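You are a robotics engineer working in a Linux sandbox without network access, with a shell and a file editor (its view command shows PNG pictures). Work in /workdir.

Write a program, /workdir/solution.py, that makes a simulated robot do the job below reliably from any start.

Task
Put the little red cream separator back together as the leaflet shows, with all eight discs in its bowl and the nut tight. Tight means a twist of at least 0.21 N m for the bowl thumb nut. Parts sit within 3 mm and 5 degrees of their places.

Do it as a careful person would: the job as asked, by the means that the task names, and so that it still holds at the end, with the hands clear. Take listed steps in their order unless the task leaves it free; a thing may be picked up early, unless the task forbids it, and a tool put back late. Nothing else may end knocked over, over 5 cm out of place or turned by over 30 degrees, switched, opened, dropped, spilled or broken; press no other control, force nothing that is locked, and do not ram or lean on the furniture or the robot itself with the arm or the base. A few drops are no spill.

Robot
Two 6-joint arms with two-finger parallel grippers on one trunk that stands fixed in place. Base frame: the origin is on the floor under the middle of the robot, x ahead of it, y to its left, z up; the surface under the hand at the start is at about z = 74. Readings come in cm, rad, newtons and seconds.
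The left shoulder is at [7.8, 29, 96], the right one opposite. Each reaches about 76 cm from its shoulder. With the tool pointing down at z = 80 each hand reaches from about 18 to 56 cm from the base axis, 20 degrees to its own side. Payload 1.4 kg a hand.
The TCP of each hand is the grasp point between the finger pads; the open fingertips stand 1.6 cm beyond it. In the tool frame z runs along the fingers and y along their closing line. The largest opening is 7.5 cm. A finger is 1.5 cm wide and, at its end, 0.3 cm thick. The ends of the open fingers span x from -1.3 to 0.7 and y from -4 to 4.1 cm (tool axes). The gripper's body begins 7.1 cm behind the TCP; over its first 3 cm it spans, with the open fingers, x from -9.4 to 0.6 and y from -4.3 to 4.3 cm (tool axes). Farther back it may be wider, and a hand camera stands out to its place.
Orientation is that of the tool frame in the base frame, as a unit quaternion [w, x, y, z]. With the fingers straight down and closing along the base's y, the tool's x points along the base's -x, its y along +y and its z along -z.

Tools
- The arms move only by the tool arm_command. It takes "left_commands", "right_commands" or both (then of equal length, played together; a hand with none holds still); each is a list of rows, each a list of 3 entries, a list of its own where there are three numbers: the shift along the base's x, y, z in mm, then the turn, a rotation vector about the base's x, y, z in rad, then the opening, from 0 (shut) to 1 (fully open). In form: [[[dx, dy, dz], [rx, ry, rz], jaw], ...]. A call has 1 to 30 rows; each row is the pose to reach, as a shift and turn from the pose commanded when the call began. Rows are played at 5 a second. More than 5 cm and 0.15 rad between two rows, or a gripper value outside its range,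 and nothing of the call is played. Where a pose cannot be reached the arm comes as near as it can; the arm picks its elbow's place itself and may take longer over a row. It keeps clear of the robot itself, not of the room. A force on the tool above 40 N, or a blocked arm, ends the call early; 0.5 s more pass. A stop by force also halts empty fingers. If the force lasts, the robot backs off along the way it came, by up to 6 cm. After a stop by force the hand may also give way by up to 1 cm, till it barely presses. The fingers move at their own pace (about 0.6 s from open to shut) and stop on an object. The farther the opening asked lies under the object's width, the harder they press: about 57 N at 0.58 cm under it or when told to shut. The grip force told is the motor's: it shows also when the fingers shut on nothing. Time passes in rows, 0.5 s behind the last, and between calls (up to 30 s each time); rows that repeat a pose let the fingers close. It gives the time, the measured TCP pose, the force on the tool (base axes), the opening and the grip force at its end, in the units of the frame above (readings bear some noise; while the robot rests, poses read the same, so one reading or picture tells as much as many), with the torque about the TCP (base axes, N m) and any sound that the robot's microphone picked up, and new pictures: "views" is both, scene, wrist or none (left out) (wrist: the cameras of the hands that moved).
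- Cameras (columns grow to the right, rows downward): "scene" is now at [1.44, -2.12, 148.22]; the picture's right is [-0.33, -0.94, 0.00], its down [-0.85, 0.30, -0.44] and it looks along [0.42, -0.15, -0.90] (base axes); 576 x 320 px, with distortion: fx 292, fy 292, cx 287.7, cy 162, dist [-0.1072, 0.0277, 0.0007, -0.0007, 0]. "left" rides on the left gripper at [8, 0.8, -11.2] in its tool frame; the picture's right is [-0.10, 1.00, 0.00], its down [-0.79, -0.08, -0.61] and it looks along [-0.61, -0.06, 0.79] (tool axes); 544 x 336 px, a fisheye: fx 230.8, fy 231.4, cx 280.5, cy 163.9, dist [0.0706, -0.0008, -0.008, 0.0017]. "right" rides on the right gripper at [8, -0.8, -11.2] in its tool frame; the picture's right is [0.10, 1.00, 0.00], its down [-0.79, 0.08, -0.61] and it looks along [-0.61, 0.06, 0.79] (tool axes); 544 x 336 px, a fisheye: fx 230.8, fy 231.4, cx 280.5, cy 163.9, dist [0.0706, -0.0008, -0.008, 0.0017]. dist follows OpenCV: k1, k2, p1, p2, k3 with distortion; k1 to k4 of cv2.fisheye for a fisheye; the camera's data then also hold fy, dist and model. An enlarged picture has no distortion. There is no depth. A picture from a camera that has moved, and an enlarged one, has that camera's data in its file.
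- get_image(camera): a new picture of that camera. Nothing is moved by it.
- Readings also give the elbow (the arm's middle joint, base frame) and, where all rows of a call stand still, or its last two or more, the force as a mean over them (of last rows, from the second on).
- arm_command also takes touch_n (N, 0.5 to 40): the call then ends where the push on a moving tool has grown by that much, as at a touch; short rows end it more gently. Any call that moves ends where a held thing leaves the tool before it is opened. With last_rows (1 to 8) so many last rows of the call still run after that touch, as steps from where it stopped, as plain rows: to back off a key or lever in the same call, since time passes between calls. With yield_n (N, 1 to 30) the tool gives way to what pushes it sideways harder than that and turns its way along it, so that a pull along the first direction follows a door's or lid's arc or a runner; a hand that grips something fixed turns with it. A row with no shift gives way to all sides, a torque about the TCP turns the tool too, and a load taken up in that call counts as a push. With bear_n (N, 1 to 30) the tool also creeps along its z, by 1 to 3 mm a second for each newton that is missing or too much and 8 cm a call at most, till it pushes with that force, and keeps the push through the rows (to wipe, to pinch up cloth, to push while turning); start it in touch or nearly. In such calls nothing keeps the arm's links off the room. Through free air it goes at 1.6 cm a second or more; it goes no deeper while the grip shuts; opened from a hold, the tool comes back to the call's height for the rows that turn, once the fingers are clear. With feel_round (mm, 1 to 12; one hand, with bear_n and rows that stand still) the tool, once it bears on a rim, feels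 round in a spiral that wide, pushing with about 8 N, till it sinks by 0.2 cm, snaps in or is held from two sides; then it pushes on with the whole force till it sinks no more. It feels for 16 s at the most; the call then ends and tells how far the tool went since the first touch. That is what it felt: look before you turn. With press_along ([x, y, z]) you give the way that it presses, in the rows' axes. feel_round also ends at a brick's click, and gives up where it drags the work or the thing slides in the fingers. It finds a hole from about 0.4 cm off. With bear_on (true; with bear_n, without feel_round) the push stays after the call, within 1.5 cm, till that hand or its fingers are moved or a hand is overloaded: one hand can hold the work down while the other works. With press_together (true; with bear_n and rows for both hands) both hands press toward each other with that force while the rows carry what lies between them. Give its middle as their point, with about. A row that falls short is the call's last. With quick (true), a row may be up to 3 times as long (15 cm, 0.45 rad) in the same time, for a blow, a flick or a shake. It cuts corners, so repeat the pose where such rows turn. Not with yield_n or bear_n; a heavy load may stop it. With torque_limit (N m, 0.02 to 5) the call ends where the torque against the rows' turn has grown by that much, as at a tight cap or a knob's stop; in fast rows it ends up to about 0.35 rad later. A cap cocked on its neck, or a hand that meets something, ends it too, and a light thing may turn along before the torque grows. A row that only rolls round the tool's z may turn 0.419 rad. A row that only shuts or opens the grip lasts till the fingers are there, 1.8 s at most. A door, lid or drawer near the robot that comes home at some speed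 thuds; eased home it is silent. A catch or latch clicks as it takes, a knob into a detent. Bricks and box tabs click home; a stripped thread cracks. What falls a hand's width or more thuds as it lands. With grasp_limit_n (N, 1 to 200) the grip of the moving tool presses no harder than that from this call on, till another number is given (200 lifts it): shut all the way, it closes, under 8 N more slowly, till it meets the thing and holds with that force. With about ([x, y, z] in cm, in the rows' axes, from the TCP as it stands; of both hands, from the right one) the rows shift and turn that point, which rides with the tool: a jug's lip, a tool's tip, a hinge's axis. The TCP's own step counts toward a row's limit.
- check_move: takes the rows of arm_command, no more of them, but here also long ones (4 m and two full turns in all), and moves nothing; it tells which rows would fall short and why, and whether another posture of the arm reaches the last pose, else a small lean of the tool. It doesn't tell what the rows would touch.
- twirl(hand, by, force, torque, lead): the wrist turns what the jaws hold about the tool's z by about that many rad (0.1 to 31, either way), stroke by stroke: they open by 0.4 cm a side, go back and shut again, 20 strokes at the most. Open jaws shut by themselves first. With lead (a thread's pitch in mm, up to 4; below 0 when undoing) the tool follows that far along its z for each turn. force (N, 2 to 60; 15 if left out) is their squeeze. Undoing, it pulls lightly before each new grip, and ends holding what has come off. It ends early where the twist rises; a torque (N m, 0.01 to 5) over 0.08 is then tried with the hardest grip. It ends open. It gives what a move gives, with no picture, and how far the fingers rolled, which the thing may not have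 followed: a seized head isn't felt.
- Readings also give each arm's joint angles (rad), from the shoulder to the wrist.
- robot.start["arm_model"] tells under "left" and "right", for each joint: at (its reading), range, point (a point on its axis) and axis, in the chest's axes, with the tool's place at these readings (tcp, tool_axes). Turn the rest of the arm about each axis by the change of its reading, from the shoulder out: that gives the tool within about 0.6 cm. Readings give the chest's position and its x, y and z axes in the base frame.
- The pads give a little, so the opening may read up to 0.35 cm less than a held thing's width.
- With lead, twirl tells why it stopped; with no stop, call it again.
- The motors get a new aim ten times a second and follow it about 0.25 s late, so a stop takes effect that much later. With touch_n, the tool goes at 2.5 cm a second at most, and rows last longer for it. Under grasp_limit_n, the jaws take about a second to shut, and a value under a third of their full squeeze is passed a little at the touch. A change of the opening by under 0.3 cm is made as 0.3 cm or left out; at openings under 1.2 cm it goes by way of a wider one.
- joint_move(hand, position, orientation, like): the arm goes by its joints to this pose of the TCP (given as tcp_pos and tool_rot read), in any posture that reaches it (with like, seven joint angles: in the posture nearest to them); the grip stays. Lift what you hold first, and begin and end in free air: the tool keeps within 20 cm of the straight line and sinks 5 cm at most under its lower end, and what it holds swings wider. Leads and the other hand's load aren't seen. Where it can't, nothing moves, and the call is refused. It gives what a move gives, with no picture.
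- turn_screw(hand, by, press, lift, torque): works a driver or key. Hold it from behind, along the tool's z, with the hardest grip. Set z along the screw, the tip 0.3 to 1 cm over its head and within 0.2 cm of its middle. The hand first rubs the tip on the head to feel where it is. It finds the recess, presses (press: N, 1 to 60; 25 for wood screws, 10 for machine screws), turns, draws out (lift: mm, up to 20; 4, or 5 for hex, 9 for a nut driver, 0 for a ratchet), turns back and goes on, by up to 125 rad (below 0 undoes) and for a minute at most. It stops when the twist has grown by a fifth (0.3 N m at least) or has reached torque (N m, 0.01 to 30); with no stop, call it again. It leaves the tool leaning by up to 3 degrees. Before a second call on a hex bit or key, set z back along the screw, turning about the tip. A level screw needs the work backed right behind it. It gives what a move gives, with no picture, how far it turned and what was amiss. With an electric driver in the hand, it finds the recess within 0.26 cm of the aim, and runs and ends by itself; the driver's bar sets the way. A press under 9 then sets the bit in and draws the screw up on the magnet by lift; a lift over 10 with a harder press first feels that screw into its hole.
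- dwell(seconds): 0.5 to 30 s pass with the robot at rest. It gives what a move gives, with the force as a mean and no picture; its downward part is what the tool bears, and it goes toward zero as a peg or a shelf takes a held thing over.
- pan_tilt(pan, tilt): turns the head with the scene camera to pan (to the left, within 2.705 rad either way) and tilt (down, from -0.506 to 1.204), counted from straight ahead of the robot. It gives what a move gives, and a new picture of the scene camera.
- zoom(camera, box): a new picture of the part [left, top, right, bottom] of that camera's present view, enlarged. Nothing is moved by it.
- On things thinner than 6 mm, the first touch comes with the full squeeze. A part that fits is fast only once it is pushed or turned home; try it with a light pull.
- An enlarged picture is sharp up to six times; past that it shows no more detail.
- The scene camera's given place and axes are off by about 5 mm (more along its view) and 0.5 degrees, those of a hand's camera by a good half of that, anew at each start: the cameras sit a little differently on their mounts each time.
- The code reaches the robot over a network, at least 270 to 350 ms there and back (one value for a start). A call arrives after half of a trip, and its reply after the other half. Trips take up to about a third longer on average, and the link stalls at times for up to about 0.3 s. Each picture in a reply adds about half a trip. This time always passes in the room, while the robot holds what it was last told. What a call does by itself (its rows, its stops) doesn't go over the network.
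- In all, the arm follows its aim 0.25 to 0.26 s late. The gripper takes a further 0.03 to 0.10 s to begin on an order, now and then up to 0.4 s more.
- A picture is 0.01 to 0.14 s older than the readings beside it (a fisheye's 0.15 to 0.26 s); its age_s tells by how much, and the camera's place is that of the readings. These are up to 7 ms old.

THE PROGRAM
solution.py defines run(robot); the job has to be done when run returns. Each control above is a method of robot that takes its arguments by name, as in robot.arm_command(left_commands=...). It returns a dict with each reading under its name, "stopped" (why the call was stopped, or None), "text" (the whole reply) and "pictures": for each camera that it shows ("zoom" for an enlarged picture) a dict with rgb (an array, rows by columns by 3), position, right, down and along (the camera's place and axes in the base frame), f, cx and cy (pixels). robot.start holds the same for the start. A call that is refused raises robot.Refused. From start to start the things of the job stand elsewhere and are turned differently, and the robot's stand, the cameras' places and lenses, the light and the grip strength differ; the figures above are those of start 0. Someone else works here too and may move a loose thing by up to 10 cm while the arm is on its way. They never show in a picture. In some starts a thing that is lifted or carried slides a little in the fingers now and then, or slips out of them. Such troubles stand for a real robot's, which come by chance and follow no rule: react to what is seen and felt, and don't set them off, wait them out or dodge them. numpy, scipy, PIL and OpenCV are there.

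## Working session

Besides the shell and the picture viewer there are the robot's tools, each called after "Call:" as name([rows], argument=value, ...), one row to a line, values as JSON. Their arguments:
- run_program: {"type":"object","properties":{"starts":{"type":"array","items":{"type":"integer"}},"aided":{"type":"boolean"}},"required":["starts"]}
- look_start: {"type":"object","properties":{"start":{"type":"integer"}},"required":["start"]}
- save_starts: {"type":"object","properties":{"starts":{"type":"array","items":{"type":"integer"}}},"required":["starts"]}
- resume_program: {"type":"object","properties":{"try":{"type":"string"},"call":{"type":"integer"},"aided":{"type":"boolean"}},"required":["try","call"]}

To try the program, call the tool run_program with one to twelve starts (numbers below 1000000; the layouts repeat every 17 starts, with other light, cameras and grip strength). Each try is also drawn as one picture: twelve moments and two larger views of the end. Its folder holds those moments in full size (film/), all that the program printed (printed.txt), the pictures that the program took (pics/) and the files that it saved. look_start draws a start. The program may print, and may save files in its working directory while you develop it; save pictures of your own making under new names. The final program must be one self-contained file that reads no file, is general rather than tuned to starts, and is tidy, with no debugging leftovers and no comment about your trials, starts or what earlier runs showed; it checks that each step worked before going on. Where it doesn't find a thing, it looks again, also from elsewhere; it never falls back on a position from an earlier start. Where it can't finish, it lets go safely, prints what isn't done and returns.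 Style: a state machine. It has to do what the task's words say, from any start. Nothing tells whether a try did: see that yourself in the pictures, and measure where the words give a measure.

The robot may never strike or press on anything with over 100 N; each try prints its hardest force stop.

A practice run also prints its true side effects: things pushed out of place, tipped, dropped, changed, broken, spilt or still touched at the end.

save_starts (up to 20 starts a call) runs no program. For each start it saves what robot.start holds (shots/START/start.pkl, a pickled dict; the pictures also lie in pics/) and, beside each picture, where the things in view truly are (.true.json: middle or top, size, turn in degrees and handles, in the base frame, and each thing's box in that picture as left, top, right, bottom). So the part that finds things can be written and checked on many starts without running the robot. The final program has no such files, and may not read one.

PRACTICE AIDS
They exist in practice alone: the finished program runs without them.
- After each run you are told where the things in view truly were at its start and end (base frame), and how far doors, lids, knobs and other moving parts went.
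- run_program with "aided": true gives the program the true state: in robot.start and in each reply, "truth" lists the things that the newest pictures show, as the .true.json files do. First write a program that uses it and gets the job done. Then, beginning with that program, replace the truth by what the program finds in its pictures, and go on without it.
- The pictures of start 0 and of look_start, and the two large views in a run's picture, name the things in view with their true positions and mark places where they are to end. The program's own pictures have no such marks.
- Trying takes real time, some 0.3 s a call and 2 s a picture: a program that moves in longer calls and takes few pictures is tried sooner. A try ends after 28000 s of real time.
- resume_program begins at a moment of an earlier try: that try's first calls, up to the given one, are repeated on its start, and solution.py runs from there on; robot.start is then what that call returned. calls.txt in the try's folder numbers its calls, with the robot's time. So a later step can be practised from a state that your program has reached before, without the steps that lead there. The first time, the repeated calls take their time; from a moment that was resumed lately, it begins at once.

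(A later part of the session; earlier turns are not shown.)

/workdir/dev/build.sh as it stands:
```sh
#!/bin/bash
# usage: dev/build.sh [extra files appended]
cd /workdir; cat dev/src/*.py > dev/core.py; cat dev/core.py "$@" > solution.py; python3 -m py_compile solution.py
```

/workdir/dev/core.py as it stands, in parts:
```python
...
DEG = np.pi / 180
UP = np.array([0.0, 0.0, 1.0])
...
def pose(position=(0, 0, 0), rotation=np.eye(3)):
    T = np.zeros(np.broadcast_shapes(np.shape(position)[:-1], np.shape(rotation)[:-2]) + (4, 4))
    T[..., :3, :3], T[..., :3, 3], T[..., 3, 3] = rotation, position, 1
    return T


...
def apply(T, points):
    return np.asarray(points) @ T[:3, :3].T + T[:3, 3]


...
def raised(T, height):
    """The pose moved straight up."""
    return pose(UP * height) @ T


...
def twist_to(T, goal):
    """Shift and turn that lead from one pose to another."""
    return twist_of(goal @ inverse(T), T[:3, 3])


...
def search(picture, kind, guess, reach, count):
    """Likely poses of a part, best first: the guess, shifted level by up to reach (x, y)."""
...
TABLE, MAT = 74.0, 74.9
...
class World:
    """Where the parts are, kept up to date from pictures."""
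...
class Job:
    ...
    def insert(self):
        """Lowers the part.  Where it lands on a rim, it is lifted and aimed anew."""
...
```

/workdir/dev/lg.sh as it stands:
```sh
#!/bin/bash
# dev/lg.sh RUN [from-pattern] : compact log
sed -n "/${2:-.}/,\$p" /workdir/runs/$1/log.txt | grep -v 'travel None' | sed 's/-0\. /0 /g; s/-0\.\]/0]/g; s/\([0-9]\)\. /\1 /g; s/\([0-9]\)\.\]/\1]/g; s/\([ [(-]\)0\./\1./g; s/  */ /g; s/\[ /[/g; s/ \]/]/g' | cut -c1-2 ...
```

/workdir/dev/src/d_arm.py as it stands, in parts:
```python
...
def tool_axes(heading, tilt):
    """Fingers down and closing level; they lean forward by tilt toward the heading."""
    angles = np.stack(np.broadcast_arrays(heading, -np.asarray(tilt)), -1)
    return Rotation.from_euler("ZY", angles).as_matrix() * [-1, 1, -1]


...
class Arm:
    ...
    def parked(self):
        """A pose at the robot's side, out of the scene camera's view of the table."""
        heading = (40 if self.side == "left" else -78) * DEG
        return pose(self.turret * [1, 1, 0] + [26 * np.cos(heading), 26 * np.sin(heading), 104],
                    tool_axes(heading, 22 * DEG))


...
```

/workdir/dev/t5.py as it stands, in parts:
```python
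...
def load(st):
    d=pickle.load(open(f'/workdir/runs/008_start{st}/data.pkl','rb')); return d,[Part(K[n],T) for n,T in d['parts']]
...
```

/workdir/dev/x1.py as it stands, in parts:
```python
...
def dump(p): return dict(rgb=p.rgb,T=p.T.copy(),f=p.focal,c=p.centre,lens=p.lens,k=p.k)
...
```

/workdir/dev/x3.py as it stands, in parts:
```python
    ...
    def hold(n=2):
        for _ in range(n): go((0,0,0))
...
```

```bash
cd /workdir; cat dev/dbg.py; cat dev/mock.py; cat dev/show.py; ls dev runs
```

```text
# ---- dev harness
import pickle, time, zlib, base64, traceback, io
np.set_printoptions(precision=2,suppress=True,linewidth=200)
class Counter:
    def __init__(s,robot,n=0): s._r=robot; s.n=n; s.start=robot.start; s.Refused=robot.Refused; s.clock=0
    def __getattr__(s,name):
        f=getattr(s._r,name)
        def g(**k):
            r=f(**k); REC.append((s.n+1,name,k,{a:b for a,b in r.items() if a!='pictures'})); s.n+=1; s.clock=r.get('clock',s.clock); s.truth=r.get('truth')
            if 'sound' in r.get('text','').lower() or 'heard' in r.get('text','').lower(): LOG.append(f"   [{s.n}] SOUND "+' | '.join(l for l in r['text'].split('\n') if 'sound' in l.lower() or 'heard' in l.lower())[:200])
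            if r.get('stopped') and 'by as much as was asked' not in r['stopped']: LOG.append(f"   [{s.n}] STOP "+str(r['stopped'])[:200])
            return r
        return g
LOG=[]; REC=[]
def fmt(x):
    if isinstance(x,Fit): return 'fit(%.2f/%d %s %s)'%(x.support,x.count,x.twist[:3].round(2),(x.twist[3:]/DEG).round(1))
    if isinstance(x,np.ndarray) and x.shape==(6,): return '%s %s'%(x[:3].round(2),(x[3:]/DEG).round(1))
    if isinstance(x,list): return ' '.join(fmt(y) for y in x)
    if isinstance(x,float): return '%.2f'%x
    return str(x)
TRUE_NAME={'thumb nut':'nut','float':'float','tank':'tank','plug':'plug'}
def truth_text(job,truth,what):
    if not truth or job.part is None: return ''
    if isinstance(truth,dict): truth=sum([v if isinstance(v,list) else [v] for v in truth.values()],[])
    body=job.held if job.load else job.part; name=job.part.kind.name
    c=[t for t in truth if isinstance(t,dict) and TRUE_NAME.get(name,name) in t.get('name','') and 'centre' in t and (name!='float' or 'chamber' not in t['name'])]
    if not c: return ''
    t=min(c,key=lambda t:np.linalg.norm(np.array(t['centre'])-body.middle))
    return ' T%s t%s y%s'%((np.array(t['centre'])-body.middle).round(2),t.get('tilt'),t.get('yaw'))+(' z%s'%t.get('foot_top_z') if what=='verify' else '')
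def note(job,*what):
    n=job.robot.n; items=[]; tail=''
    for x in what:
        if isinstance(x,Picture):
            a=x.source if isinstance(x.source,Arm) else None
            d=dict(rgb=x.rgb,T=x.T.copy(),f=x.focal,c=x.centre,lens=x.lens,k=x.k,what=what[0],parts=[(p.kind.name,p.T.copy(),p.holder is not None) for p in job.world.parts],held=(job.part.kind.name,job.held.T) if job.load else None,tool=a.tool if a else None,width=a.width if a else None)
            d['rgb']=cv2.imencode('.png',x.rgb)[1].tobytes(); d['truth']=job.robot.__dict__.get('truth')
            pickle.dump(d,open(f'p{n:04d}.pkl','wb')); tail=truth_text(job,d['truth'],what[0])
        else: items.append(fmt(x))
    a=job.arm
    if a is not None and what[0] in('descend','closed','lifted','inserted','twist'): items.append('F%s g%.0f'%(np.array(a.reply[a.side+'_force']).round(0),a.reply.get(a.side+'_grip_force',0)))
    LOG.append(f"  [{n} {job.robot.clock:.0f}s] "+' '.join(items)+tail)
Job.note=note
def statics():
    S={'k'+k.name:k for k in KINDS}; S.update({'p'+k.name:k.pieces for k in KINDS}); S.update({'s%d'%i:s for i,s in enumerate(STEPS)}); S.update(PEG=PEG,BARS=BARS,SOCKET=SOCKET,ringshape=RING.shape)
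    S.update({'c'+n:v for n,v in globals().items() if isinstance(v,type) and n in('Job','World','Belief','Head','Arm','Part','Body','Plan','Kinematics','Calibration','Picture','Target','Stage')}); return S
def freeze(job):
    S={id(v):k for k,v in statics().items()}; S[id(job.robot)]='robot'
    class P(pickle.Pickler):
        def persistent_id(s,o):
            if isinstance(o,Picture): return 'view' if o is job.world.head.view else 'none'
            if isinstance(o,np.ndarray) and o.dtype==np.uint8 and o.ndim==3: return 'img%d,%d'%o.shape[:2]
            return S.get(id(o))
    b=io.BytesIO(); v=job.world.head.view; pickle.dump(None if v is None else dict(position=v.T[:3,3],right=v.T[:3,0],down=v.T[:3,1],along=v.T[:3,2],f=v.focal[0],fy=v.focal[1],cx=v.centre[0],cy=v.centre[1],model=v.lens,dist=v.k),b); P(b).dump(job); return zlib.compress(b.getvalue())
def thaw(blob,robot):
    b=io.BytesIO(zlib.decompress(blob)); v=pickle.load(b); S=statics(); S['robot']=robot; S['none']=None
    if v: S['view']=Picture({**v,'rgb':np.zeros((320,576,3),np.uint8)})
    class U(pickle.Unpickler):
        def persistent_load(s,k): return np.zeros((*map(int,k[3:].split(',')),3),np.uint8) if k.startswith('img') else S[k]
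    job=U(b).load()
    if v: S['view'].source=job.world.head
    return job
RESUME=None; STOP_AT=None; HOOK=None
def run(robot):
    if RESUME:
        n,name,blob=RESUME; robot=Counter(robot,n); job=thaw(base64.b64decode(blob),robot); state=getattr(job,name)
    else:
        robot=Counter(robot); job=Job(robot); state=job.survey
    t0=time.time(); end='done'
    try:
        if HOOK: state=HOOK(job,state)
        while state:
            name=state.__name__; k=len(STEPS)-len(job.steps)
            if name in('choose','insert','tighten','release','verify','grasp','align','aim'): open(f's{robot.n:04d}_{k}_{name}.bin','wb').write(freeze(job))
            if name=='choose' and STOP_AT is not None and k>=STOP_AT: end='stopped'; break
            if name=='approach' and job.plan: LOG.append(f"== step {k} {job.step.kind.name} {job.arm.side} cost {job.plan.cost:.1f} tilt {angle_between(job.plan.hold[:3,2],-UP)/DEG:.0f} at {job.part.position}")
            elif name not in('choose','grasp','lift','carry','align','aim','insert','release','verify','next_step'): LOG.append('-> '+name)
            try: state=state()
            except Slipped: state=job.recover
            open('log.txt','w').write('\n'.join(LOG)+'\n')
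    except Failure as f: end='FAILURE '+str(f)
    except Exception: end='CRASH '+traceback.format_exc()[-700:]
    pickle.dump((({a:b for a,b in robot.start.items() if a!='pictures'}),REC),open('rec.pkl','wb'))
    LOG.append(end); open('log.txt','w').write('\n'.join(LOG)+'\n')
    print(end,'| step',len(STEPS)-len(job.steps),'real %.0f s'%(time.time()-t0))
# offline dry run: ideal arms, vision stubbed; catches crashes, row limits and tells the robot time
import os,sys
exec(open('/workdir/dev/lay.py').read())
class Refused(Exception): pass
class Mock:
    Refused=Refused
    def __init__(s,job):
        s.job=job; s.start=job.robot.start; s.clock=0; s.cmd={a.side:a.read.copy() for a in job.world.arms}; s.w={'left':7.5,'right':7.5}; s.pics=0; s.turn=0
    def reply(s,stopped=None):
        r=dict(clock=s.clock,stopped=stopped,text='',pictures={})
        for k,T in s.cmd.items():
            x,y,z,w=Rotation.from_matrix(T[:3,:3]).as_quat(); r.update({k+'_tcp_pos':T[:3,3].tolist(),k+'_tool_rot':[w,x,y,z],k+'_width':s.w[k],k+'_force':[0,0,0],k+'_wrist_torque':[0,0,0]})
        return r
    def arm_command(s,left_commands=None,right_commands=None,**o):
        stopped=None
        for k,rows in(('left',left_commands),('right',right_commands)):
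            if not rows: continue
            assert len(rows)<=30
            P=[s.cmd[k]]+[motion(np.r_[np.array(a)/10,b],s.cmd[k][:3,3])@s.cmd[k] for a,b,_ in rows]
            for a,b in zip(P,P[1:]):
                t=twist_to(a,b); assert np.linalg.norm(t[:3])<5 and np.linalg.norm(t[3:])<.15,t
            arm=[a for a in s.job.world.arms if a.side==k][0]; m=arm.kinematics.solve(np.array(P))[1].min()
            if m<-.01: LOG.append('   MARGIN %.2f'%m)
            if 'torque_limit' in o:
                s.turn+=sum(np.linalg.norm(twist_to(a,b)[3:]) for a,b in zip(P,P[1:]))
                if s.turn>12: stopped='torque'; P=P[:2]
            s.cmd[k]=P[-1]; j=rows[-1][2]*7.5; s.w[k]=j if j>0 else s.job.grip.width-.1; s.clock+=.2*len(rows)+.9
        return s.reply(stopped)
    def pic(s,camera):
        s.pics+=1; s.clock+=.5; a=[a for a in s.job.world.arms if a.side==camera][0]; T=s.cmd[camera]@a.told_mount
        return dict(rgb=np.zeros((544,544,3),np.uint8),position=T[:3,3],right=T[:3,0],down=T[:3,1],along=T[:3,2],f=400,cx=272,cy=272)
    def zoom(s,camera,box): return {**s.reply(),'pictures':{'zoom':s.pic(camera)}}
    def get_image(s,camera): return {**s.reply(),'pictures':{camera:s.pic(camera)}}
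    def dwell(s,seconds): s.clock+=seconds; return s.reply()
def match(picture,bodies,screens,pivot,covariance,tries=3): return Fit(np.zeros(6),np.eye(6)*100,.7,300)
def dry(i):
    LOG.clear(); job=layout(i); del job.take_over; w=job.world
    for a in w.arms: a.commanded=a.read.copy()
    for p in w.parts: w.belief.renew(p,spread(.1,.01))
    r=Counter(Mock(job)); job.robot=r
    for a in w.arms: a.robot=r
    state=job.choose; t=time.process_time(); end='ok'
    try:
        while state:
            if state.__name__=='approach': LOG.append(f"== {job.step.kind.name} {job.arm.side} cost {job.plan.cost:.1f} tilt {angle_between(job.plan.hold[:3,2],-UP)/DEG:.0f}")
            state=state()
    except Exception: end=traceback.format_exc()[-900:]
    open(f'log{i}.txt','w').write('\n'.join(LOG))
    return f'{i} {end} clock {r.clock:.0f} calls {r.n} pics {r._r.pics} cpu {time.process_time()-t:.0f} '+' '.join(l.strip() for l in LOG if 'MARGIN' in l or ('stroke' in l))
if __name__=='__main__':
    os.makedirs('/tmp/mock',exist_ok=True); os.chdir('/tmp/mock')
    import multiprocessing as mp
    for r in mp.Pool(2).map(dry,[int(a) for a in sys.argv[1:]] or range(17)): print(r)
import sys,pickle
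from draw import *
K={k.name:k for k in KINDS}
def bodies(d):
    B=[Body(K[n].pieces,T) for n,T,h in d['parts']]
    if d['held']: B.append(Body(K[d['held'][0]].pieces,d['held'][1]))
    return B
def one(f,raw=False,k=1,gamma=.8):
    d=pickle.load(open(f,'rb')); p=undump(d); B=bodies(d)
    sc=[gripper_body(d['tool'],d['width'])] if d['tool'] is not None else []
    im=overlay(p,[] if raw else B,sc,k=k,gamma=gamma)
    cv2.putText(im,f.split('/')[-2][-9:]+' '+f.split('/')[-1][1:5]+' '+d['what'],(4,14),0,.5,(255,255,0),1); return im
if __name__=='__main__':
    a=sys.argv[1:]; raw='-r' in a; k=2 if '-2' in a else 1; a=[x for x in a if x[0]!='-']
    ims=[]
    for x in a:
        r,ns=x.split(':'); import glob; D=glob.glob(f'/workdir/runs/{r}')[0]
        ims+=[one(f'{D}/p{int(n):04d}.pkl',raw,k) for n in ns.split(',')]
    save(ims,cols=min(len(ims),3 if len(ims)!=4 else 2))
dev:
base.py
build.sh
core.py
dbg.py
draw.py
e1.py
e2.py
e3.py
e4.py
g1.py
g2.py
g3.py
g4.py
g5.py
g6.py
g7.py
g8.py
lag.py
lay.py
lg.sh
mock.py
mont.py
out
plot.py
refine.py
resume.sh
shapes0.py
show.py
src
t1.py
t10.py
t11.py
t12.py
t2.py
t3.py
t4.py
t5.py
t6.py
t7.py
t8.py
t9.py
tab.py
vis0.py
x1.py
x2.py
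x3.py
x3p.py

runs:
002_start14
003_start14
004_start14
005_start14
006_start0
007_start10
007_start11
007_start2
007_start6
008_start10
008_start2
008_start4
009_start4
010_start0
010_start4
011_start0
011_start2
011_start4
012_start0
013_start0
014_start0
015_start0
016_start0
017_start0
017_start4
017_start9
018_start0
018_start13
018_start4
018_start9
019_start13
020_start0
020_start13
020_start4
020_start9
```

View /workdir/start0/pics/000_scene.png

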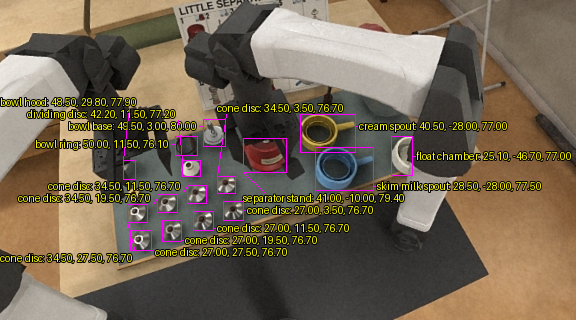

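```bash
cd /workdir; cat dev/lay.py; cat dev/draw.py; ls runs/020_start4 | head -80 | tr '\n' ' '; ls runs/020_start4/s*| tail -30 | xargs -n1 basename | tr '\n' ' '; python3 - <<'E'
import pickle
s,rec=pickle.load(open('runs/020_start4/rec.pkl','rb'))
import pprint
for side in('left','right'):
    m=s['arm_model'][side]
    for k in m: print(side,k,m[k])
E
```

```text
import json,pickle,glob,sys
exec(open('/workdir/dev/core.py').read()); exec(open('/workdir/dev/dbg.py').read())
K={k.name:k for k in KINDS}; K['separator stand']=STAND
def snapshot(f):
    class R: start=None; n=0; clock=0
    return thaw(open(f,'rb').read(),R())
REL={BASE:[(8.5,13)],RING:[(9,21.5)],DIVIDER:[(1.2,21.5)],DISC:[(x,y) for x in(-14,-6.5) for y in(13.5,21.5,29.5,37.5)],SKIM_SPOUT:[(-12.5,-15)],CREAM_SPOUT:[(-.5,-15)],FLOAT:[(10,-13)],PLUG:[(9.5,-22)],NUT:[(1.2,36.5)],HOOD:[(7.5,39)],CHAMBER:[(-15,-37)],TANK:[(4,-37)]}
def layout(i):
    d={}
    for c in ['scene','left','right']:
        for t in json.load(open(f'/workdir/shots/{i}/pics/000_{c}.true.json'))['things']: d[t['name']]=t
    class R: start=pickle.load(open(f'/workdir/shots/{i}/start.pkl','rb')); n=0; clock=0
    job=Job(R); w=job.world; st=d['separator stand']; S=pose((*st['centre'][:2],MAT))@spin((st['yaw']+90)*DEG)
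    w.parts=[Part(STAND,S@spin(np.pi))]; w.stand.seated=True
    for k,ps in REL.items():
        for p in ps:
            T=S@pose((*p,k.rest))@spin(-90*DEG)
            if k in(HOOD,CHAMBER,TANK,BASE) and k.name in d: T[:2,3]=d[k.name]['centre'][:2]
            w.parts.append(Part(k,T))
            if k.holder: w.put_in_holder(w.parts[-1])
    for a in w.arms: a.calibrated=True; a.take_pose(a.parked())
    job.take_over=lambda a:setattr(job,'arm',a)
    return job
from core import *
def overlay(pic,bodies,screens=(),k=2,crop=None,gamma=.8):
    im=cv2.resize((255*(pic.rgb/255.)**gamma).astype(np.uint8),None,fx=k,fy=k,interpolation=cv2.INTER_CUBIC)
    P,T=visible_outline(pic,list(bodies),list(screens))
    if len(P):
        u,n=pic.trace(P,T); off,s=pic.edges(u,n,2)
        for (x,y),o,w in zip((u+.5)*k-.5,off,s):
            im[int(round(y)):int(round(y))+1+(k>2),int(round(x)):int(round(x))+1+(k>2)]=(0,255,0) if w*np.exp(-.5*(o/.9)**2)>.4 else (255,0,255)
    if crop is not None:
        c=(pic.project(crop[0])*k).astype(int); h=crop[1]//2; im=np.pad(im,((h,h),(h,h),(0,0)))[c[1]:c[1]+2*h,c[0]:c[0]+2*h]
    return im
def save(ims,cols=3,name='/workdir/dev/out/a.png'):
    h=max(i.shape[0] for i in ims); w=max(i.shape[1] for i in ims)
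    ims=[np.pad(i,((0,h-i.shape[0]),(0,w-i.shape[1]),(0,0))) for i in ims]; ims+=[ims[0]*0]*(-len(ims)%cols)
    cv2.imwrite(name,np.vstack([np.hstack(ims[i:i+cols]) for i in range(0,len(ims),cols)])[:,:,::-1])
def undump(d):
    if isinstance(d['rgb'],bytes): d['rgb']=cv2.imdecode(np.frombuffer(d['rgb'],np.uint8),1)
    p=Picture(dict(rgb=d['rgb'],position=d['T'][:3,3],right=d['T'][:3,0],down=d['T'][:3,1],along=d['T'][:3,2],f=d['f'][0],fy=d['f'][1],cx=d['c'][0],cy=d['c'][1],model=d['lens'],dist=d['k'])); p.source=None; return p
calls.txt film film.png log.txt p0013.pkl p0021.pkl p0023.pkl p0030.pkl p0032.pkl p0040.pkl p0042.pkl p0047.pkl p0053.pkl p0061.pkl p0071.pkl p0077.pkl p0082.pkl p0091.pkl p0093.pkl p0099.pkl p0102.pkl p0110.pkl p0112.pkl p0118.pkl p0120.pkl p0126.pkl p0129.pkl p0135.pkl p0137.pkl p0143.pkl p0146.pkl p0153.pkl p0155.pkl p0164.pkl p0167.pkl p0173.pkl p0175.pkl p0181.pkl p0190.pkl p0193.pkl p0199.pkl p0201.pkl p0210.pkl p0213.pkl p0219.pkl p0221.pkl p0226.pkl p0233.pkl p0240.pkl p0247.pkl p0254.pkl p0256.pkl p0262.pkl p0264.pkl p0270.pkl p0272.pkl p0281.pkl p0283.pkl p0288.pkl p0290.pkl p0300.pkl p0302.pkl p0310.pkl p0313.pkl p0321.pkl p0329.pkl p0339.pkl p0346.pkl p0353.pkl p0362.pkl p0369.pkl p0378.pkl p0387.pkl p0396.pkl p0406.pkl p0416.pkl p0424.pkl p0433.pkl p0441.pkl p0449.pkl s0473_14_grasp.bin s0478_14_align.bin s0480_14_aim.bin s0483_14_insert.bin s0485_14_release.bin s0487_14_verify.bin s0488_15_choose.bin s0490_15_grasp.bin s0497_15_align.bin s0499_15_aim.bin s0504_15_insert.bin s0506_15_aim.bin s0510_15_insert.bin s0512_15_aim.bin s0517_15_insert.bin s0519_15_aim.bin s0521_15_insert.bin s0523_15_aim.bin s0524_15_insert.bin s0526_15_aim.bin s0530_15_insert.bin s0532_15_aim.bin s0535_15_insert.bin s0537_15_aim.bin s0540_15_insert.bin s0542_15_aim.bin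 s0543_15_insert.bin s0545_15_aim.bin s0546_15_insert.bin solution.py left at [0.44454, 0.10769, 0.0, 1.65038, 1.37846, 1.56573, 0.44349]
left range [[-2.58309, 3.01942], [-1.53589, 2.05949], [0.0, 0.0], [0.03491, 3.05433], [-1.53589, 1.53589], [0.03491, 3.10669], [-2.05949, 2.05949]]
left point [[6.0, 30.0, -4.09], [7.8, 29.14, 0.0], [7.8, 29.14, 0.0], [10.37, 27.92, 26.25], [33.11, 17.09, 27.58], [36.71, 15.37, 20.2], [33.15, 17.05, 16.65]]
left axis [[0.0, 0.0, -1.0], [0.43, 0.9028, 0.0], [0.0, 0.0, 0.0], [0.43, 0.9028, 0.0], [0.43, 0.9028, 0.0], [0.9028, -0.43, 0.0051], [-0.0025, 0.0068, 1.0]]
left slides [False, False, False, False, False, False, False]
left tcp [28.78, 16.96, 3.54]
left tool_axes [[-1.0, 0.001, -0.0025], [0.001, 1.0, -0.0068], [0.0025, -0.0068, -1.0]]
right at [0.4941, 0.19042, 0.0, 1.55963, 1.39242, 1.57429, 0.48974]
right range [[-2.58309, 3.01942], [-1.53589, 2.05949], [0.0, 0.0], [0.03491, 3.05433], [-1.53589, 1.53589], [0.03491, 3.10669], [-2.05949, 2.05949]]
right point [[6.0, -30.0, -4.09], [7.76, -29.05, 0.0], [7.76, -29.05, 0.0], [12.16, -26.68, 25.92], [34.33, -14.74, 27.46], [37.8, -12.87, 20.06], [34.32, -14.76, 16.53]]
right axis [[0.0, 0.0, 1.0], [-0.4742, 0.8804, 0.0], [0.0, 0.0, 0.0], [-0.4742, 0.8804, 0.0], [-0.4742, 0.8804, 0.0], [-0.8804, -0.4742, 0.0009], [0.0009, -0.0035, -1.0]]
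right slides [False, False, False, False, False, False, False]
right tcp [29.94, -14.82, 3.43]
right tool_axes [[-1.0, -0.0043, -0.0008], [-0.0043, 1.0, -0.0035], [0.0009, -0.0035, -1.0]]
```

```bash
cd /workdir; dev/lg.sh 020_start0 | tail -32 | head -20; python3 - <<'E'
import pickle,numpy as np
s,rec=pickle.load(open('runs/020_start0/rec.pkl','rb'))
for n,name,k,r in rec[-16:]:
    rows=k.get('left_commands')
    print(n,name,len(rows) if rows else '',np.round(rows[-1][0],1) if rows else '',r.get('left_tcp_pos'),r.get('left_force'),r.get('left_joint angles'),r.get('left_elbow'))
n,name,k,r=rec[-3]
print(r['text'][:1500])
E
```

```text
 [146 296s] approach fit(.63/127 [-.01 -.02 -.03] [0 0 0]) T[.38 -.12 -.01] t0 y-90.0
 [152 306s] descend [.13 -.08 2.95] [-.4 -.6 .1] F[-1 0 0] g0
 [152 306s] setback can't be gripped
== step 5 cone disc left cost .8 tilt 25 at [26.62 11.62 76.11]
 [156 310s] approach fit(.62/128 [-.02 .01 .1] [0 0 0]) T[.41 -.13 -.1] t0 y-90.0
 [162 318s] descend [.14 -.24 2.85] [-.2 -.4 .2] F[0 -1 0] g0
 [162 318s] setback can't be gripped
== step 5 cone disc left cost .8 tilt 25 at [26.59 11.63 76.2]
 [166 322s] approach fit(.60/127 [.04 .05 -.08] [-.1 0 0]) T[.37 -.18 -.02] t0 y-90.0
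 [172 331s] descend [.17 -.17 2.74] [-.2 -.2 -.3] F[0 0 1] g0
 [172 331s] setback can't be gripped
== step 5 cone disc left cost .8 tilt 25 at [26.63 11.68 76.12]
 [176 335s] approach fit(.62/127 [-.01 -.02 .01] [0 0 0]) T[.37 -.15 -.03] t0 y-90.0
 [182 344s] descend [.24 -.16 2.85] [-.4 -.3 .1] F[0 0 1] g0
 [182 344s] setback can't be gripped
== step 5 cone disc left cost .8 tilt 25 at [26.63 11.65 76.13]
 [186 348s] approach fit(.63/128 [.05 .02 -.01] [0 0 0]) T[.33 -.18 -.02] t0 y-90.0
 [192 357s] descend [.1 -.21 2.79] [-.2 -.4 0] F[-1 0 1] g0
 [192 357s] setback can't be gripped
== step 5 cone disc left cost .8 tilt 25 at [26.67 11.67 76.12]
207 arm_command 5 [  2.1  -2.5 -17.1] [26.55, 10.49, 80.79] [-0.2, 0.3, 1.3] [0.771, 0.054, 0.0, 2.571, 0.019, 1.604, 0.051] [8.51, 27.6, 122.4]
208 arm_command 3 [-1.5  2.7 -7.5] [26.55, 10.5, 80.79] [-0.1, 0.6, 1.0] [0.771, 0.054, 0.0, 2.571, 0.019, 1.604, 0.051] [8.51, 27.6, 122.4]
209 arm_command 3 [ -2.9   2.7 -10.8] [26.54, 10.5, 80.78] [0.3, 0.2, 1.5] [0.771, 0.054, 0.0, 2.571, 0.019, 1.604, 0.051] [8.51, 27.6, 122.4]
210 arm_command 3 [ -2.8   2.7 -10.7] [26.54, 10.5, 80.78] [-0.7, -0.2, 1.1] [0.771, 0.054, 0.0, 2.571, 0.019, 1.604, 0.051] [8.51, 27.6, 122.4]
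211 arm_command 3 [ -2.8   2.7 -10.7] [26.54, 10.5, 80.78] [0.2, -0.8, 1.5] [0.771, 0.054, 0.0, 2.571, 0.019, 1.604, 0.051] [8.51, 27.6, 122.4]
212 arm_command 8 [ -3.1   2.1 -32.2] [26.53, 10.51, 80.78] [-0.2, 0.2, 0.8] [0.771, 0.054, 0.0, 2.571, 0.019, 1.604, 0.051] [8.51, 27.6, 122.4]
213 arm_command 2 [0. 0. 0.] [26.53, 10.51, 80.77] [-0.3, 0.9, 1.3] [0.771, 0.054, 0.0, 2.571, 0.019, 1.604, 0.051] [8.51, 27.6, 122.4]
214 arm_command 3 [-2.3  2.5  3.9] [26.2, 10.8, 80.88] [0.8, -1.1, -2.3] [0.771, 0.042, 0.0, 2.573, 0.045, 1.604, 0.042] [8.19, 27.79, 122.4]
215 arm_command 3 [ 1.5 -1.  10.9] [26.18, 10.79, 82.0] [1.0, 0.7, -2.8] [0.77, 0.003, 0.0, 2.553, 0.105, 1.599, 0.04] [7.51, 28.59, 122.38]
216 zoom   None None None None
217 arm_command 5 [  1.6  -1.1 -19.3] [26.62, 10.5, 80.78] [-0.5, 0.1, 1.9] [0.766, 0.056, 0.0, 2.571, 0.017, 1.599, 0.045] [8.5, 27.59, 122.4]
218 arm_command 3 [-2.   2.7 -7.4] [26.62, 10.51, 80.78] [-1.2, -0.3, 1.5] [0.766, 0.056, 0.0, 2.571, 0.017, 1.599, 0.045] [8.5, 27.59, 122.4]
219 arm_command 3 [-2.1  2.6 -7.4] [26.61, 10.51, 80.77] [-0.2, -0.3, 0.6] [0.766, 0.058, 0.0, 2.571, 0.017, 1.599, 0.045] [8.5, 27.59, 122.4]
220 arm_command 2 [-2.   2.6 -7.3] [26.61, 10.52, 80.77] [-0.2, -0.6, 1.3] [0.766, 0.058, 0.0, 2.571, 0.017, 1.599, 0.045] [8.5, 27.59, 122.4]
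221 arm_command 2 [-2.   2.5 -7.3] [26.61, 10.52, 80.77] [-0.7, 0.5, 0.8] [0.766, 0.058, 0.0, 2.571, 0.017, 1.599, 0.045] [8.5, 27.59, 122.4]
222 arm_command 8 [ -2.4   1.8 -28.7] [26.61, 10.53, 80.76] [0.2, -1.0, 1.1] [0.766, 0.058, 0.0, 2.571, 0.017, 1.599, 0.045] [8.5, 27.59, 122.4]
clock: 393.3
left_tcp_pos: [26.61, 10.52, 80.77]
left_tool_rot: [0.231, 0.339, 0.908, -0.085]
left_force: [-0.2, -0.6, 1.3]
left_wrist_torque: [0.05, 0.0, -0.04]
left_width: 6.22
left_grip_force: 0.0
left_joint angles: [0.766, 0.058, 0.0, 2.571, 0.017, 1.599, 0.045]
left_elbow: [8.5, 27.59, 122.4]
left hand out of reach, approached as far as the arm can: row 1 (row 1: the arm would meet the robot's body; short by 0.4 cm and 0.0 rad)
right_tcp_pos: [11.31, -55.51, 104.02]
right_tool_rot: [0.146, 0.619, 0.763, -0.119]
right_force: [-0.1, 0.7, 0.1]
right_wrist_torque: [0.02, -0.01, -0.01]
right_width: 7.49
right_grip_force: 0.1
right_joint angles: [-1.365, -0.199, 0.0, 1.768, 1.196, 1.573, 0.0]
right_elbow: [5.29, -26.81, 121.89]
left joints allow a turn about the tool's z of: [1.047, 0.0]
chest position: [0.01, 0.01, 96.0]
chest axes: [[1.0, 0.0, 0.0], [0.0, 1.0, 0.0], [0.0, 0.0, 1.0]]
head pan, tilt: [-0.148, 1.0]
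```

```bash
cd /workdir; ls runs/020_start4/film; python3 -c "
import cv2,glob
f=sorted(glob.glob('runs/020_start4/film/*'))
for x in f: print(x,cv2.imread(x).shape if x.endswith(('png','jpg')) else '')
"
```

```text
00_0s.png
01_47s.png
02_88s.png
03_130s.png
04_194s.png
05_282s.png
06_397s.png
07_549s.png
08_766s.png
09_902s.png
10_1056s.png
11_1202s.png
runs/020_start4/film/00_0s.png (400, 640, 3)
runs/020_start4/film/01_47s.png (400, 640, 3)
runs/020_start4/film/02_88s.png (400, 640, 3)
runs/020_start4/film/03_130s.png (400, 640, 3)
runs/020_start4/film/04_194s.png (400, 640, 3)
runs/020_start4/film/05_282s.png (400, 640, 3)
runs/020_start4/film/06_397s.png (400, 640, 3)
runs/020_start4/film/07_549s.png (400, 640, 3)
runs/020_start4/film/08_766s.png (400, 640, 3)
runs/020_start4/film/09_902s.png (400, 640, 3)
runs/020_start4/film/10_1056s.png (400, 640, 3)
runs/020_start4/film/11_1202s.png (400, 640, 3)
```

```bash
cd /workdir; python3 -c "
import cv2,numpy as np
a=[cv2.imread('runs/020_start4/film/'+f) for f in('01_47s.png','09_902s.png')]
cv2.imwrite('dev/out/a.png',np.hstack(a))"
```

```text
(no output)
```

View /workdir/dev/out/a.png

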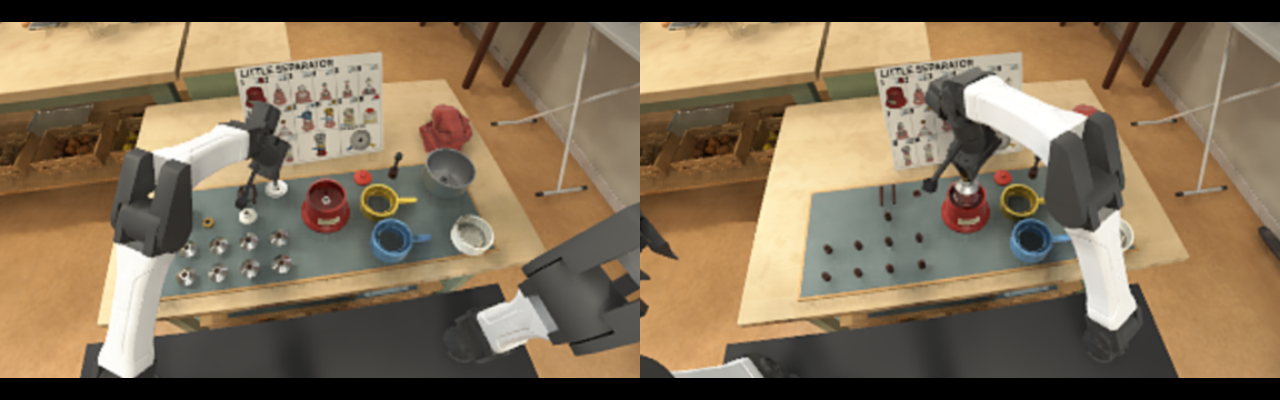

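```bash
cd /workdir; cat > dev/x4.py <<'E'
import pickle
def run(robot):
    w=World(robot); L,R=w.arms; out=[]
    def rows(a,P): return [[(10*t[:3]).tolist(),t[3:].tolist(),1.0] for T in P for t in [twist_to(a.commanded,T)]]
    def ask(tag,**k):
        try: r=robot.check_move(**{a.side+'_commands':rows(a,P) for a,P in k['p']}); r.pop('pictures',None)
        except robot.Refused as e: r={'text':'REFUSED '+str(e)}
        out.append((tag,[(a.side,P) for a,P in k['p']],r))
    for z in (77,81,85,90,95,100):
        for tilt in (0,25,50,75):
            for y,h in ((12,-40),(30,0),(0,-40)):
                if y!=12 and z not in(77,90): continue
                x0=40+tilt/6
                ask(('body',z,tilt,y,h),p=[(L,[pose((x0-k,y,z),tool_axes(h*DEG,tilt*DEG)) for k in range(30)])])
    S=np.array([41,-10,MAT])
    for hold,turner in((L,R),(R,L)):
        way=S-hold.turret; hh=np.arctan2(way[1],way[0]); way=S-turner.turret; ht=np.arctan2(way[1],way[0])
        for tilt in (70,80,90):
            H=pose(S+UP*11.5,tool_axes(hh,tilt*DEG))
            ask(('hold',hold.side,tilt),p=[(hold,[raised(H,12-k) for k in range(13)]),(turner,[turner.parked()]*13)])
            for roll in (-100,-50,0,50,100):
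                P=[turner.parked(),turner.parked()]+[pose(S+UP*(16.5+12-k),tool_axes(ht+roll*DEG,0)) for k in range(16)]
                ask(('both',hold.side,tilt,roll),p=[(hold,[raised(H,10)]+[H]*17),(turner,P)])
    pickle.dump(out,open('out.pkl','wb'))
    print(out[1][2]['text'][:700])
E
dev/build.sh dev/x4.py
```

```text
(no output)
```

Call:
run_program(starts=[0])

```text
start 0: the program ran to its end; ended at 29 s after 76 calls; force stops 0; side effects: none; picture: runs/021_start0/film.png
truly, at the start (base frame, cm): separator stand middle [41.0, -10.0, 79.4], turned -90.0 degrees; bowl base middle [49.5, 3.0, 80.0], turned -90.0 degrees; bowl ring middle [50.0, 11.5, 76.1], turned -90.0 degrees; cone disc middle [27.0, 3.5, 76.7], turned -90.0 degrees; cone disc middle [27.0, 11.5, 76.7], turned -90.0 degrees; cone disc middle [27.0, 19.5, 76.7], turned -90.0 degrees; cone disc middle [27.0, 27.5, 76.7], turned -90.0 degrees; cone disc middle [34.5, 3.5, 76.7], turned -90.0 degrees; cone disc middle [34.5, 11.5, 76.7], turned -90.0 degrees; cone disc middle [34.5, 19.5, 76.7], turned -90.0 degrees; cone disc middle [34.5, 27.5, 76.7], turned -90.0 degrees; dividing disc middle [42.2, 11.5, 77.2], turned -90.0 degrees; bowl hood middle [48.5, 29.8, 77.9], turned -52.0 degrees; skim milk spout middle [28.5, -28.0, 77.5], turned -90.0 degrees; cream spout middle [40.5, -28.0, 77.0], turned -90.0 degrees; float chamber middle [25.1, -46.7, 77.0], turned -132.0 degrees
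truly, at the end (base frame, cm): separator stand middle [41.0, -10.0, 79.4], turned -90.0 degrees; bowl base middle [49.5, 3.0, 80.0], turned -90.0 degrees; bowl ring middle [50.0, 11.5, 76.1], turned -90.0 degrees; cone disc middle [27.0, 3.5, 76.7], turned -90.0 degrees; cone disc middle [27.0, 11.5, 76.7], turned -90.0 degrees; cone disc middle [27.0, 19.5, 76.7], turned -90.0 degrees; cone disc middle [27.0, 27.5, 76.7], turned -90.0 degrees; cone disc middle [34.5, 3.5, 76.7], turned -90.0 degrees; cone disc middle [34.5, 11.5, 76.7], turned -90.0 degrees; cone disc middle [34.5, 19.5, 76.7], turned -90.0 degrees; cone disc middle [34.5, 27.5, 76.7], turned -90.0 degrees; dividing disc middle [42.2, 11.5, 77.2], turned -90.0 degrees; bowl hood middle [48.5, 29.8, 77.9], turned -52.0 degrees; skim milk spout middle [28.5, -28.0, 77.5], turned -90.0 degrees; cream spout middle [40.5, -28.0, 77.0], turned -90.0 degrees; float chamber middle [25.1, -46.7, 77.0], turned -132.0 degrees
left hand would fall short: row 21, 22, 23, 24, 25, 26, 27, 28, 29, 30 (row 21: the arm would meet the robot's body; short by 0.5 cm and 0.0 rad; no clear posture reaches the last pose from here)
```

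```bash
cd /workdir; cat > /tmp/a.py <<'E'
import sys; sys.path.insert(0,'dev')
from core import *
import pickle,re
np.set_printoptions(precision=1,suppress=True)
out=pickle.load(open('runs/021_start0/out.pkl','rb'))
print(list(out[1][2].keys()))
cam=np.array([8,.8,-11.2])
for tag,p,r in out:
    t=r['text']; t=re.sub(r'(row \d+)(, \d+)+',r'\1..',t).replace('would fall short','').replace('; no clear posture reaches the last pose from here','').replace('the arm would','').replace('\n',' | ')
    t=re.sub(r'; short by[^)]*','',t)
    x=''
    if tag[0]=='body':
        m=re.search(r'row (\d+): ',t)
        if m: T=p[0][1][int(m.group(1))-1]; x='tcp %s cam %s wrist %s'%(T[:3,3],apply(T,cam),apply(T,[-4.4,0,-20]))
    print(*tag[1:],t[:110],x)
E
python3 /tmp/a.py
```

```text
['stopped', 'text', 'left hand would fall short']
77 0 12 -40 left hand : row 21.. (row 21:  meet the robot's body) tcp [20. 12. 77.] cam [14.4 17.8 88.2] wrist [23.4  9.2 97. ]
77 0 30 0 left hand : row 21.. (row 21:  meet the robot's body) tcp [20. 30. 77.] cam [12.  30.8 88.2] wrist [24.4 30.  97. ]
77 0 0 -40 left hand : row 2.. (row 2:  meet the other arm) tcp [39.  0. 77.] cam [33.4  5.8 88.2] wrist [42.4 -2.8 97. ]
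77 25 12 -40 left hand : row 18.. (row 18:  meet the robot's body) tcp [27.2 12.  77. ] cam [18.5 20.3 83.8] wrist [23.7 14.9 97. ]
77 25 30 0 left hand : row 15.. (row 15:  meet the robot's body) tcp [30.2 30.  77. ] cam [18.2 30.8 83.8] wrist [25.7 30.  97. ]
77 25 0 -40 left hand : row 15.. (row 15:  meet the other arm) tcp [30.2  0.  77. ] cam [21.5  8.3 83.8] wrist [26.7  2.9 97. ]
77 50 12 -40 left hand : row 22.. (row 22:  meet the robot's body) tcp [27.3 12.  77. ] cam [17.3 21.4 78.1] wrist [17.8 20.  93.2]
77 50 30 0 left hand : row 18.. (row 18: joint 3 at its end (1 is at the shoulder)) tcp [31.3 30.  77. ] cam [17.6 30.8 78.1] wrist [18.8 30.  93.2]
77 50 0 -40 left hand : row 22.. (row 22:  meet the robot's body) tcp [27.3  0.  77. ] cam [17.3  9.4 78.1] wrist [17.8  8.  93.2]
77 75 12 -40 left hand : row 10.. (row 10: joint 4 at its end (1 is at the shoulder)) tcp [43.5 12.  77. ] cam [34.1 20.9 72.2] wrist [29.6 23.7 86.4]
77 75 30 0 left hand : row 4.. (row 4: joint 4 at its end (1 is at the shoulder)) tcp [49.5 30.  77. ] cam [36.6 30.8 72.2] wrist [31.3 30.  86.4]
77 75 0 -40 left hand : row 16.. (row 16: joint 4 at its end (1 is at the shoulder)) tcp [37.5  0.  77. ] cam [28.1  8.9 72.2] wrist [23.6 11.7 86.4]
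81 0 12 -40 left hand : row 21.. (row 21:  meet the robot's body) tcp [20. 12. 81.] cam [14.4 17.8 92.2] wrist [ 23.4   9.2 101. ]
81 25 12 -40 left hand : row 23.. (row 23:  meet the robot's body) tcp [22.2 12.  81. ] cam [13.5 20.3 87.8] wrist [ 18.7  14.9 101. ]
81 50 12 -40 left hand : row 21.. (row 21:  meet the robot's body) tcp [28.3 12.  81. ] cam [18.3 21.4 82.1] wrist [18.8 20.  97.2]
81 75 12 -40 left hand : row 14.. (row 14: joint 4 at its end (1 is at the shoulder)) tcp [39.5 12.  81. ] cam [30.1 20.9 76.2] wrist [25.6 23.7 90.4]
85 0 12 -40 left hand : row 22.. (row 22:  meet the robot's body) tcp [19. 12. 85.] cam [13.4 17.8 96.2] wrist [ 22.4   9.2 105. ]
85 25 12 -40 left hand : row 26.. (row 26:  meet the robot's body) tcp [19.2 12.  85. ] cam [10.5 20.3 91.8] wrist [ 15.7  14.9 105. ]
85 50 12 -40 left hand : row 21.. (row 21:  meet the robot's body) tcp [28.3 12.  85. ] cam [18.3 21.4 86.1] wrist [ 18.8  20.  101.2]
85 75 12 -40 left hand : row 22.. (row 22: joint 3, 4 at its end (1 is at the shoulder)) tcp [31.5 12.  85. ] cam [22.1 20.9 80.2] wrist [17.6 23.7 94.4]
90 0 12 -40 every row is in reach 
90 0 30 0 left hand : row 20.. (row 20:  meet the robot's body) tcp [21. 30. 90.] cam [ 13.   30.8 101.2] wrist [ 25.4  30.  110. ]
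90 0 0 -40 left hand : row 1.. (row 1:  meet the other arm) tcp [40.  0. 90.] cam [ 34.4   5.8 101.2] wrist [ 43.4  -2.8 110. ]
90 25 12 -40 every row is in reach 
90 25 30 0 left hand : row 19.. (row 19:  meet the robot's body) tcp [26.2 30.  90. ] cam [14.2 30.8 96.8] wrist [ 21.7  30.  110. ]
90 25 0 -40 left hand : row 1.. (row 1:  meet the other arm) tcp [44.2  0.  90. ] cam [35.5  8.3 96.8] wrist [ 40.7   2.9 110. ]
90 50 12 -40 every row is in reach 
90 50 30 0 left hand : row 22.. (row 22:  meet the robot's body) tcp [27.3 30.  90. ] cam [13.6 30.8 91.1] wrist [ 14.8  30.  106.2]
90 50 0 -40 every row is in reach 
90 75 12 -40 left hand : row 23.. (row 23: joint 3 at its end (1 is at the shoulder)) tcp [30.5 12.  90. ] cam [21.1 20.9 85.2] wrist [16.6 23.7 99.4]
90 75 30 0 left hand : row 17.. (row 17: joint 3 at its end (1 is at the shoulder)) tcp [36.5 30.  90. ] cam [23.6 30.8 85.2] wrist [18.3 30.  99.4]
90 75 0 -40 left hand : row 26.. (row 26:  meet the robot's body) tcp [27.5  0.  90. ] cam [18.1  8.9 85.2] wrist [13.6 11.7 99.4]
95 0 12 -40 every row is in reach 
95 25 12 -40 every row is in reach 
95 50 12 -40 left hand : row 30 (row 30:  meet the robot's body) tcp [19.3 12.  95. ] cam [ 9.3 21.4 96.1] wrist [  9.8  20.  111.2]
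95 75 12 -40 every row is in reach 
100 0 12 -40 left hand : row 1.. (row 1: joint 4 at its end (1 is at the shoulder)) tcp [ 40.  12. 100.] cam [ 34.4  17.8 111.2] wrist [ 43.4   9.2 120. ]
100 25 12 -40 every row is in reach 
100 50 12 -40 every row is in reach 
100 75 12 -40 every row is in reach 
left 70 every row is in reach 
left 70 -100 right hand : row 3.. (row 3: joint 4 at its end (1 is at the shoulder)) 
left 70 -50 right hand : row 3.. (row 3: joint 4 at its end (1 is at the shoulder)) 
left 70 0 right hand : row 3.. (row 3: joint 4 at its end (1 is at the shoulder)) 
left 70 50 right hand : row 3.. (row 3: joint 4 at its end (1 is at the shoulder)) 
left 70 100 right hand : row 3.. (row 3: joint 4 at its end (1 is at the shoulder)) 
left 80 every row is in reach 
left 80 -100 right hand : row 3.. (row 3: joint 4 at its end (1 is at the shoulder)) 
left 80 -50 right hand : row 3.. (row 3: joint 4 at its end (1 is at the shoulder)) 
left 80 0 right hand : row 3.. (row 3: joint 4 at its end (1 is at the shoulder)) 
left 80 50 right hand : row 3.. (row 3: joint 4 at its end (1 is at the shoulder)) 
left 80 100 right hand : row 3.. (row 3: joint 4 at its end (1 is at the shoulder)) 
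left 90 every row is in reach 
left 90 -100 right hand : row 3.. (row 3: joint 4 at its end (1 is at the shoulder)) 
left 90 -50 right hand : row 3.. (row 3: joint 4 at its end (1 is at the shoulder)) 
left 90 0 right hand : row 3.. (row 3: joint 4 at its end (1 is at the shoulder)) 
left 90 50 right hand : row 3.. (row 3: joint 4 at its end (1 is at the shoulder)) 
left 90 100 right hand : row 3.. (row 3: joint 4 at its end (1 is at the shoulder)) 
right 70 every row is in reach 
right 70 -100 left hand : row 3.. (row 3: joint 4 at its end (1 is at the shoulder)) 
right 70 -50 left hand : row 3.. (row 3: joint 4 at its end (1 is at the shoulder)) 
right 70 0 left hand : row 3.. (row 3: joint 4 at its end (1 is at the shoulder)) 
right 70 50 left hand : row 3.. (row 3: joint 4 at its end (1 is at the shoulder)) 
right 70 100 left hand : row 3.. (row 3: joint 4 at its end (1 is at the shoulder)) 
right 80 every row is in reach 
right 80 -100 left hand : row 3.. (row 3: joint 4 at its end (1 is at the shoulder)) 
right 80 -50 left hand : row 3.. (row 3: joint 4 at its end (1 is at the shoulder)) 
right 80 0 left hand : row 3.. (row 3: joint 4 at its end (1 is at the shoulder)) 
right 80 50 left hand : row 3.. (row 3: joint 4 at its end (1 is at the shoulder)) 
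right 80 100 left hand : row 3.. (row 3: joint 4 at its end (1 is at the shoulder)) 
right 90 right hand : row 8.. (row 8: joint 4 at its end (1 is at the shoulder)) 
right 90 -100 left hand : row 3.. (row 3: joint 4 at its end (1 is at the shoulder)) | right hand : row 2.. (row 2: joint 4  
right 90 -50 left hand : row 3.. (row 3: joint 4 at its end (1 is at the shoulder)) | right hand : row 2.. (row 2: joint 4  
right 90 0 left hand : row 3.. (row 3: joint 4 at its end (1 is at the shoulder)) | right hand : row 2.. (row 2: joint 4  
right 90 50 left hand : row 3.. (row 3: joint 4 at its end (1 is at the shoulder)) | right hand : row 2.. (row 2: joint 4  
right 90 100 left hand : row 3.. (row 3: joint 4 at its end (1 is at the shoulder)) | right hand : row 2.. (row 2: joint 4  
```

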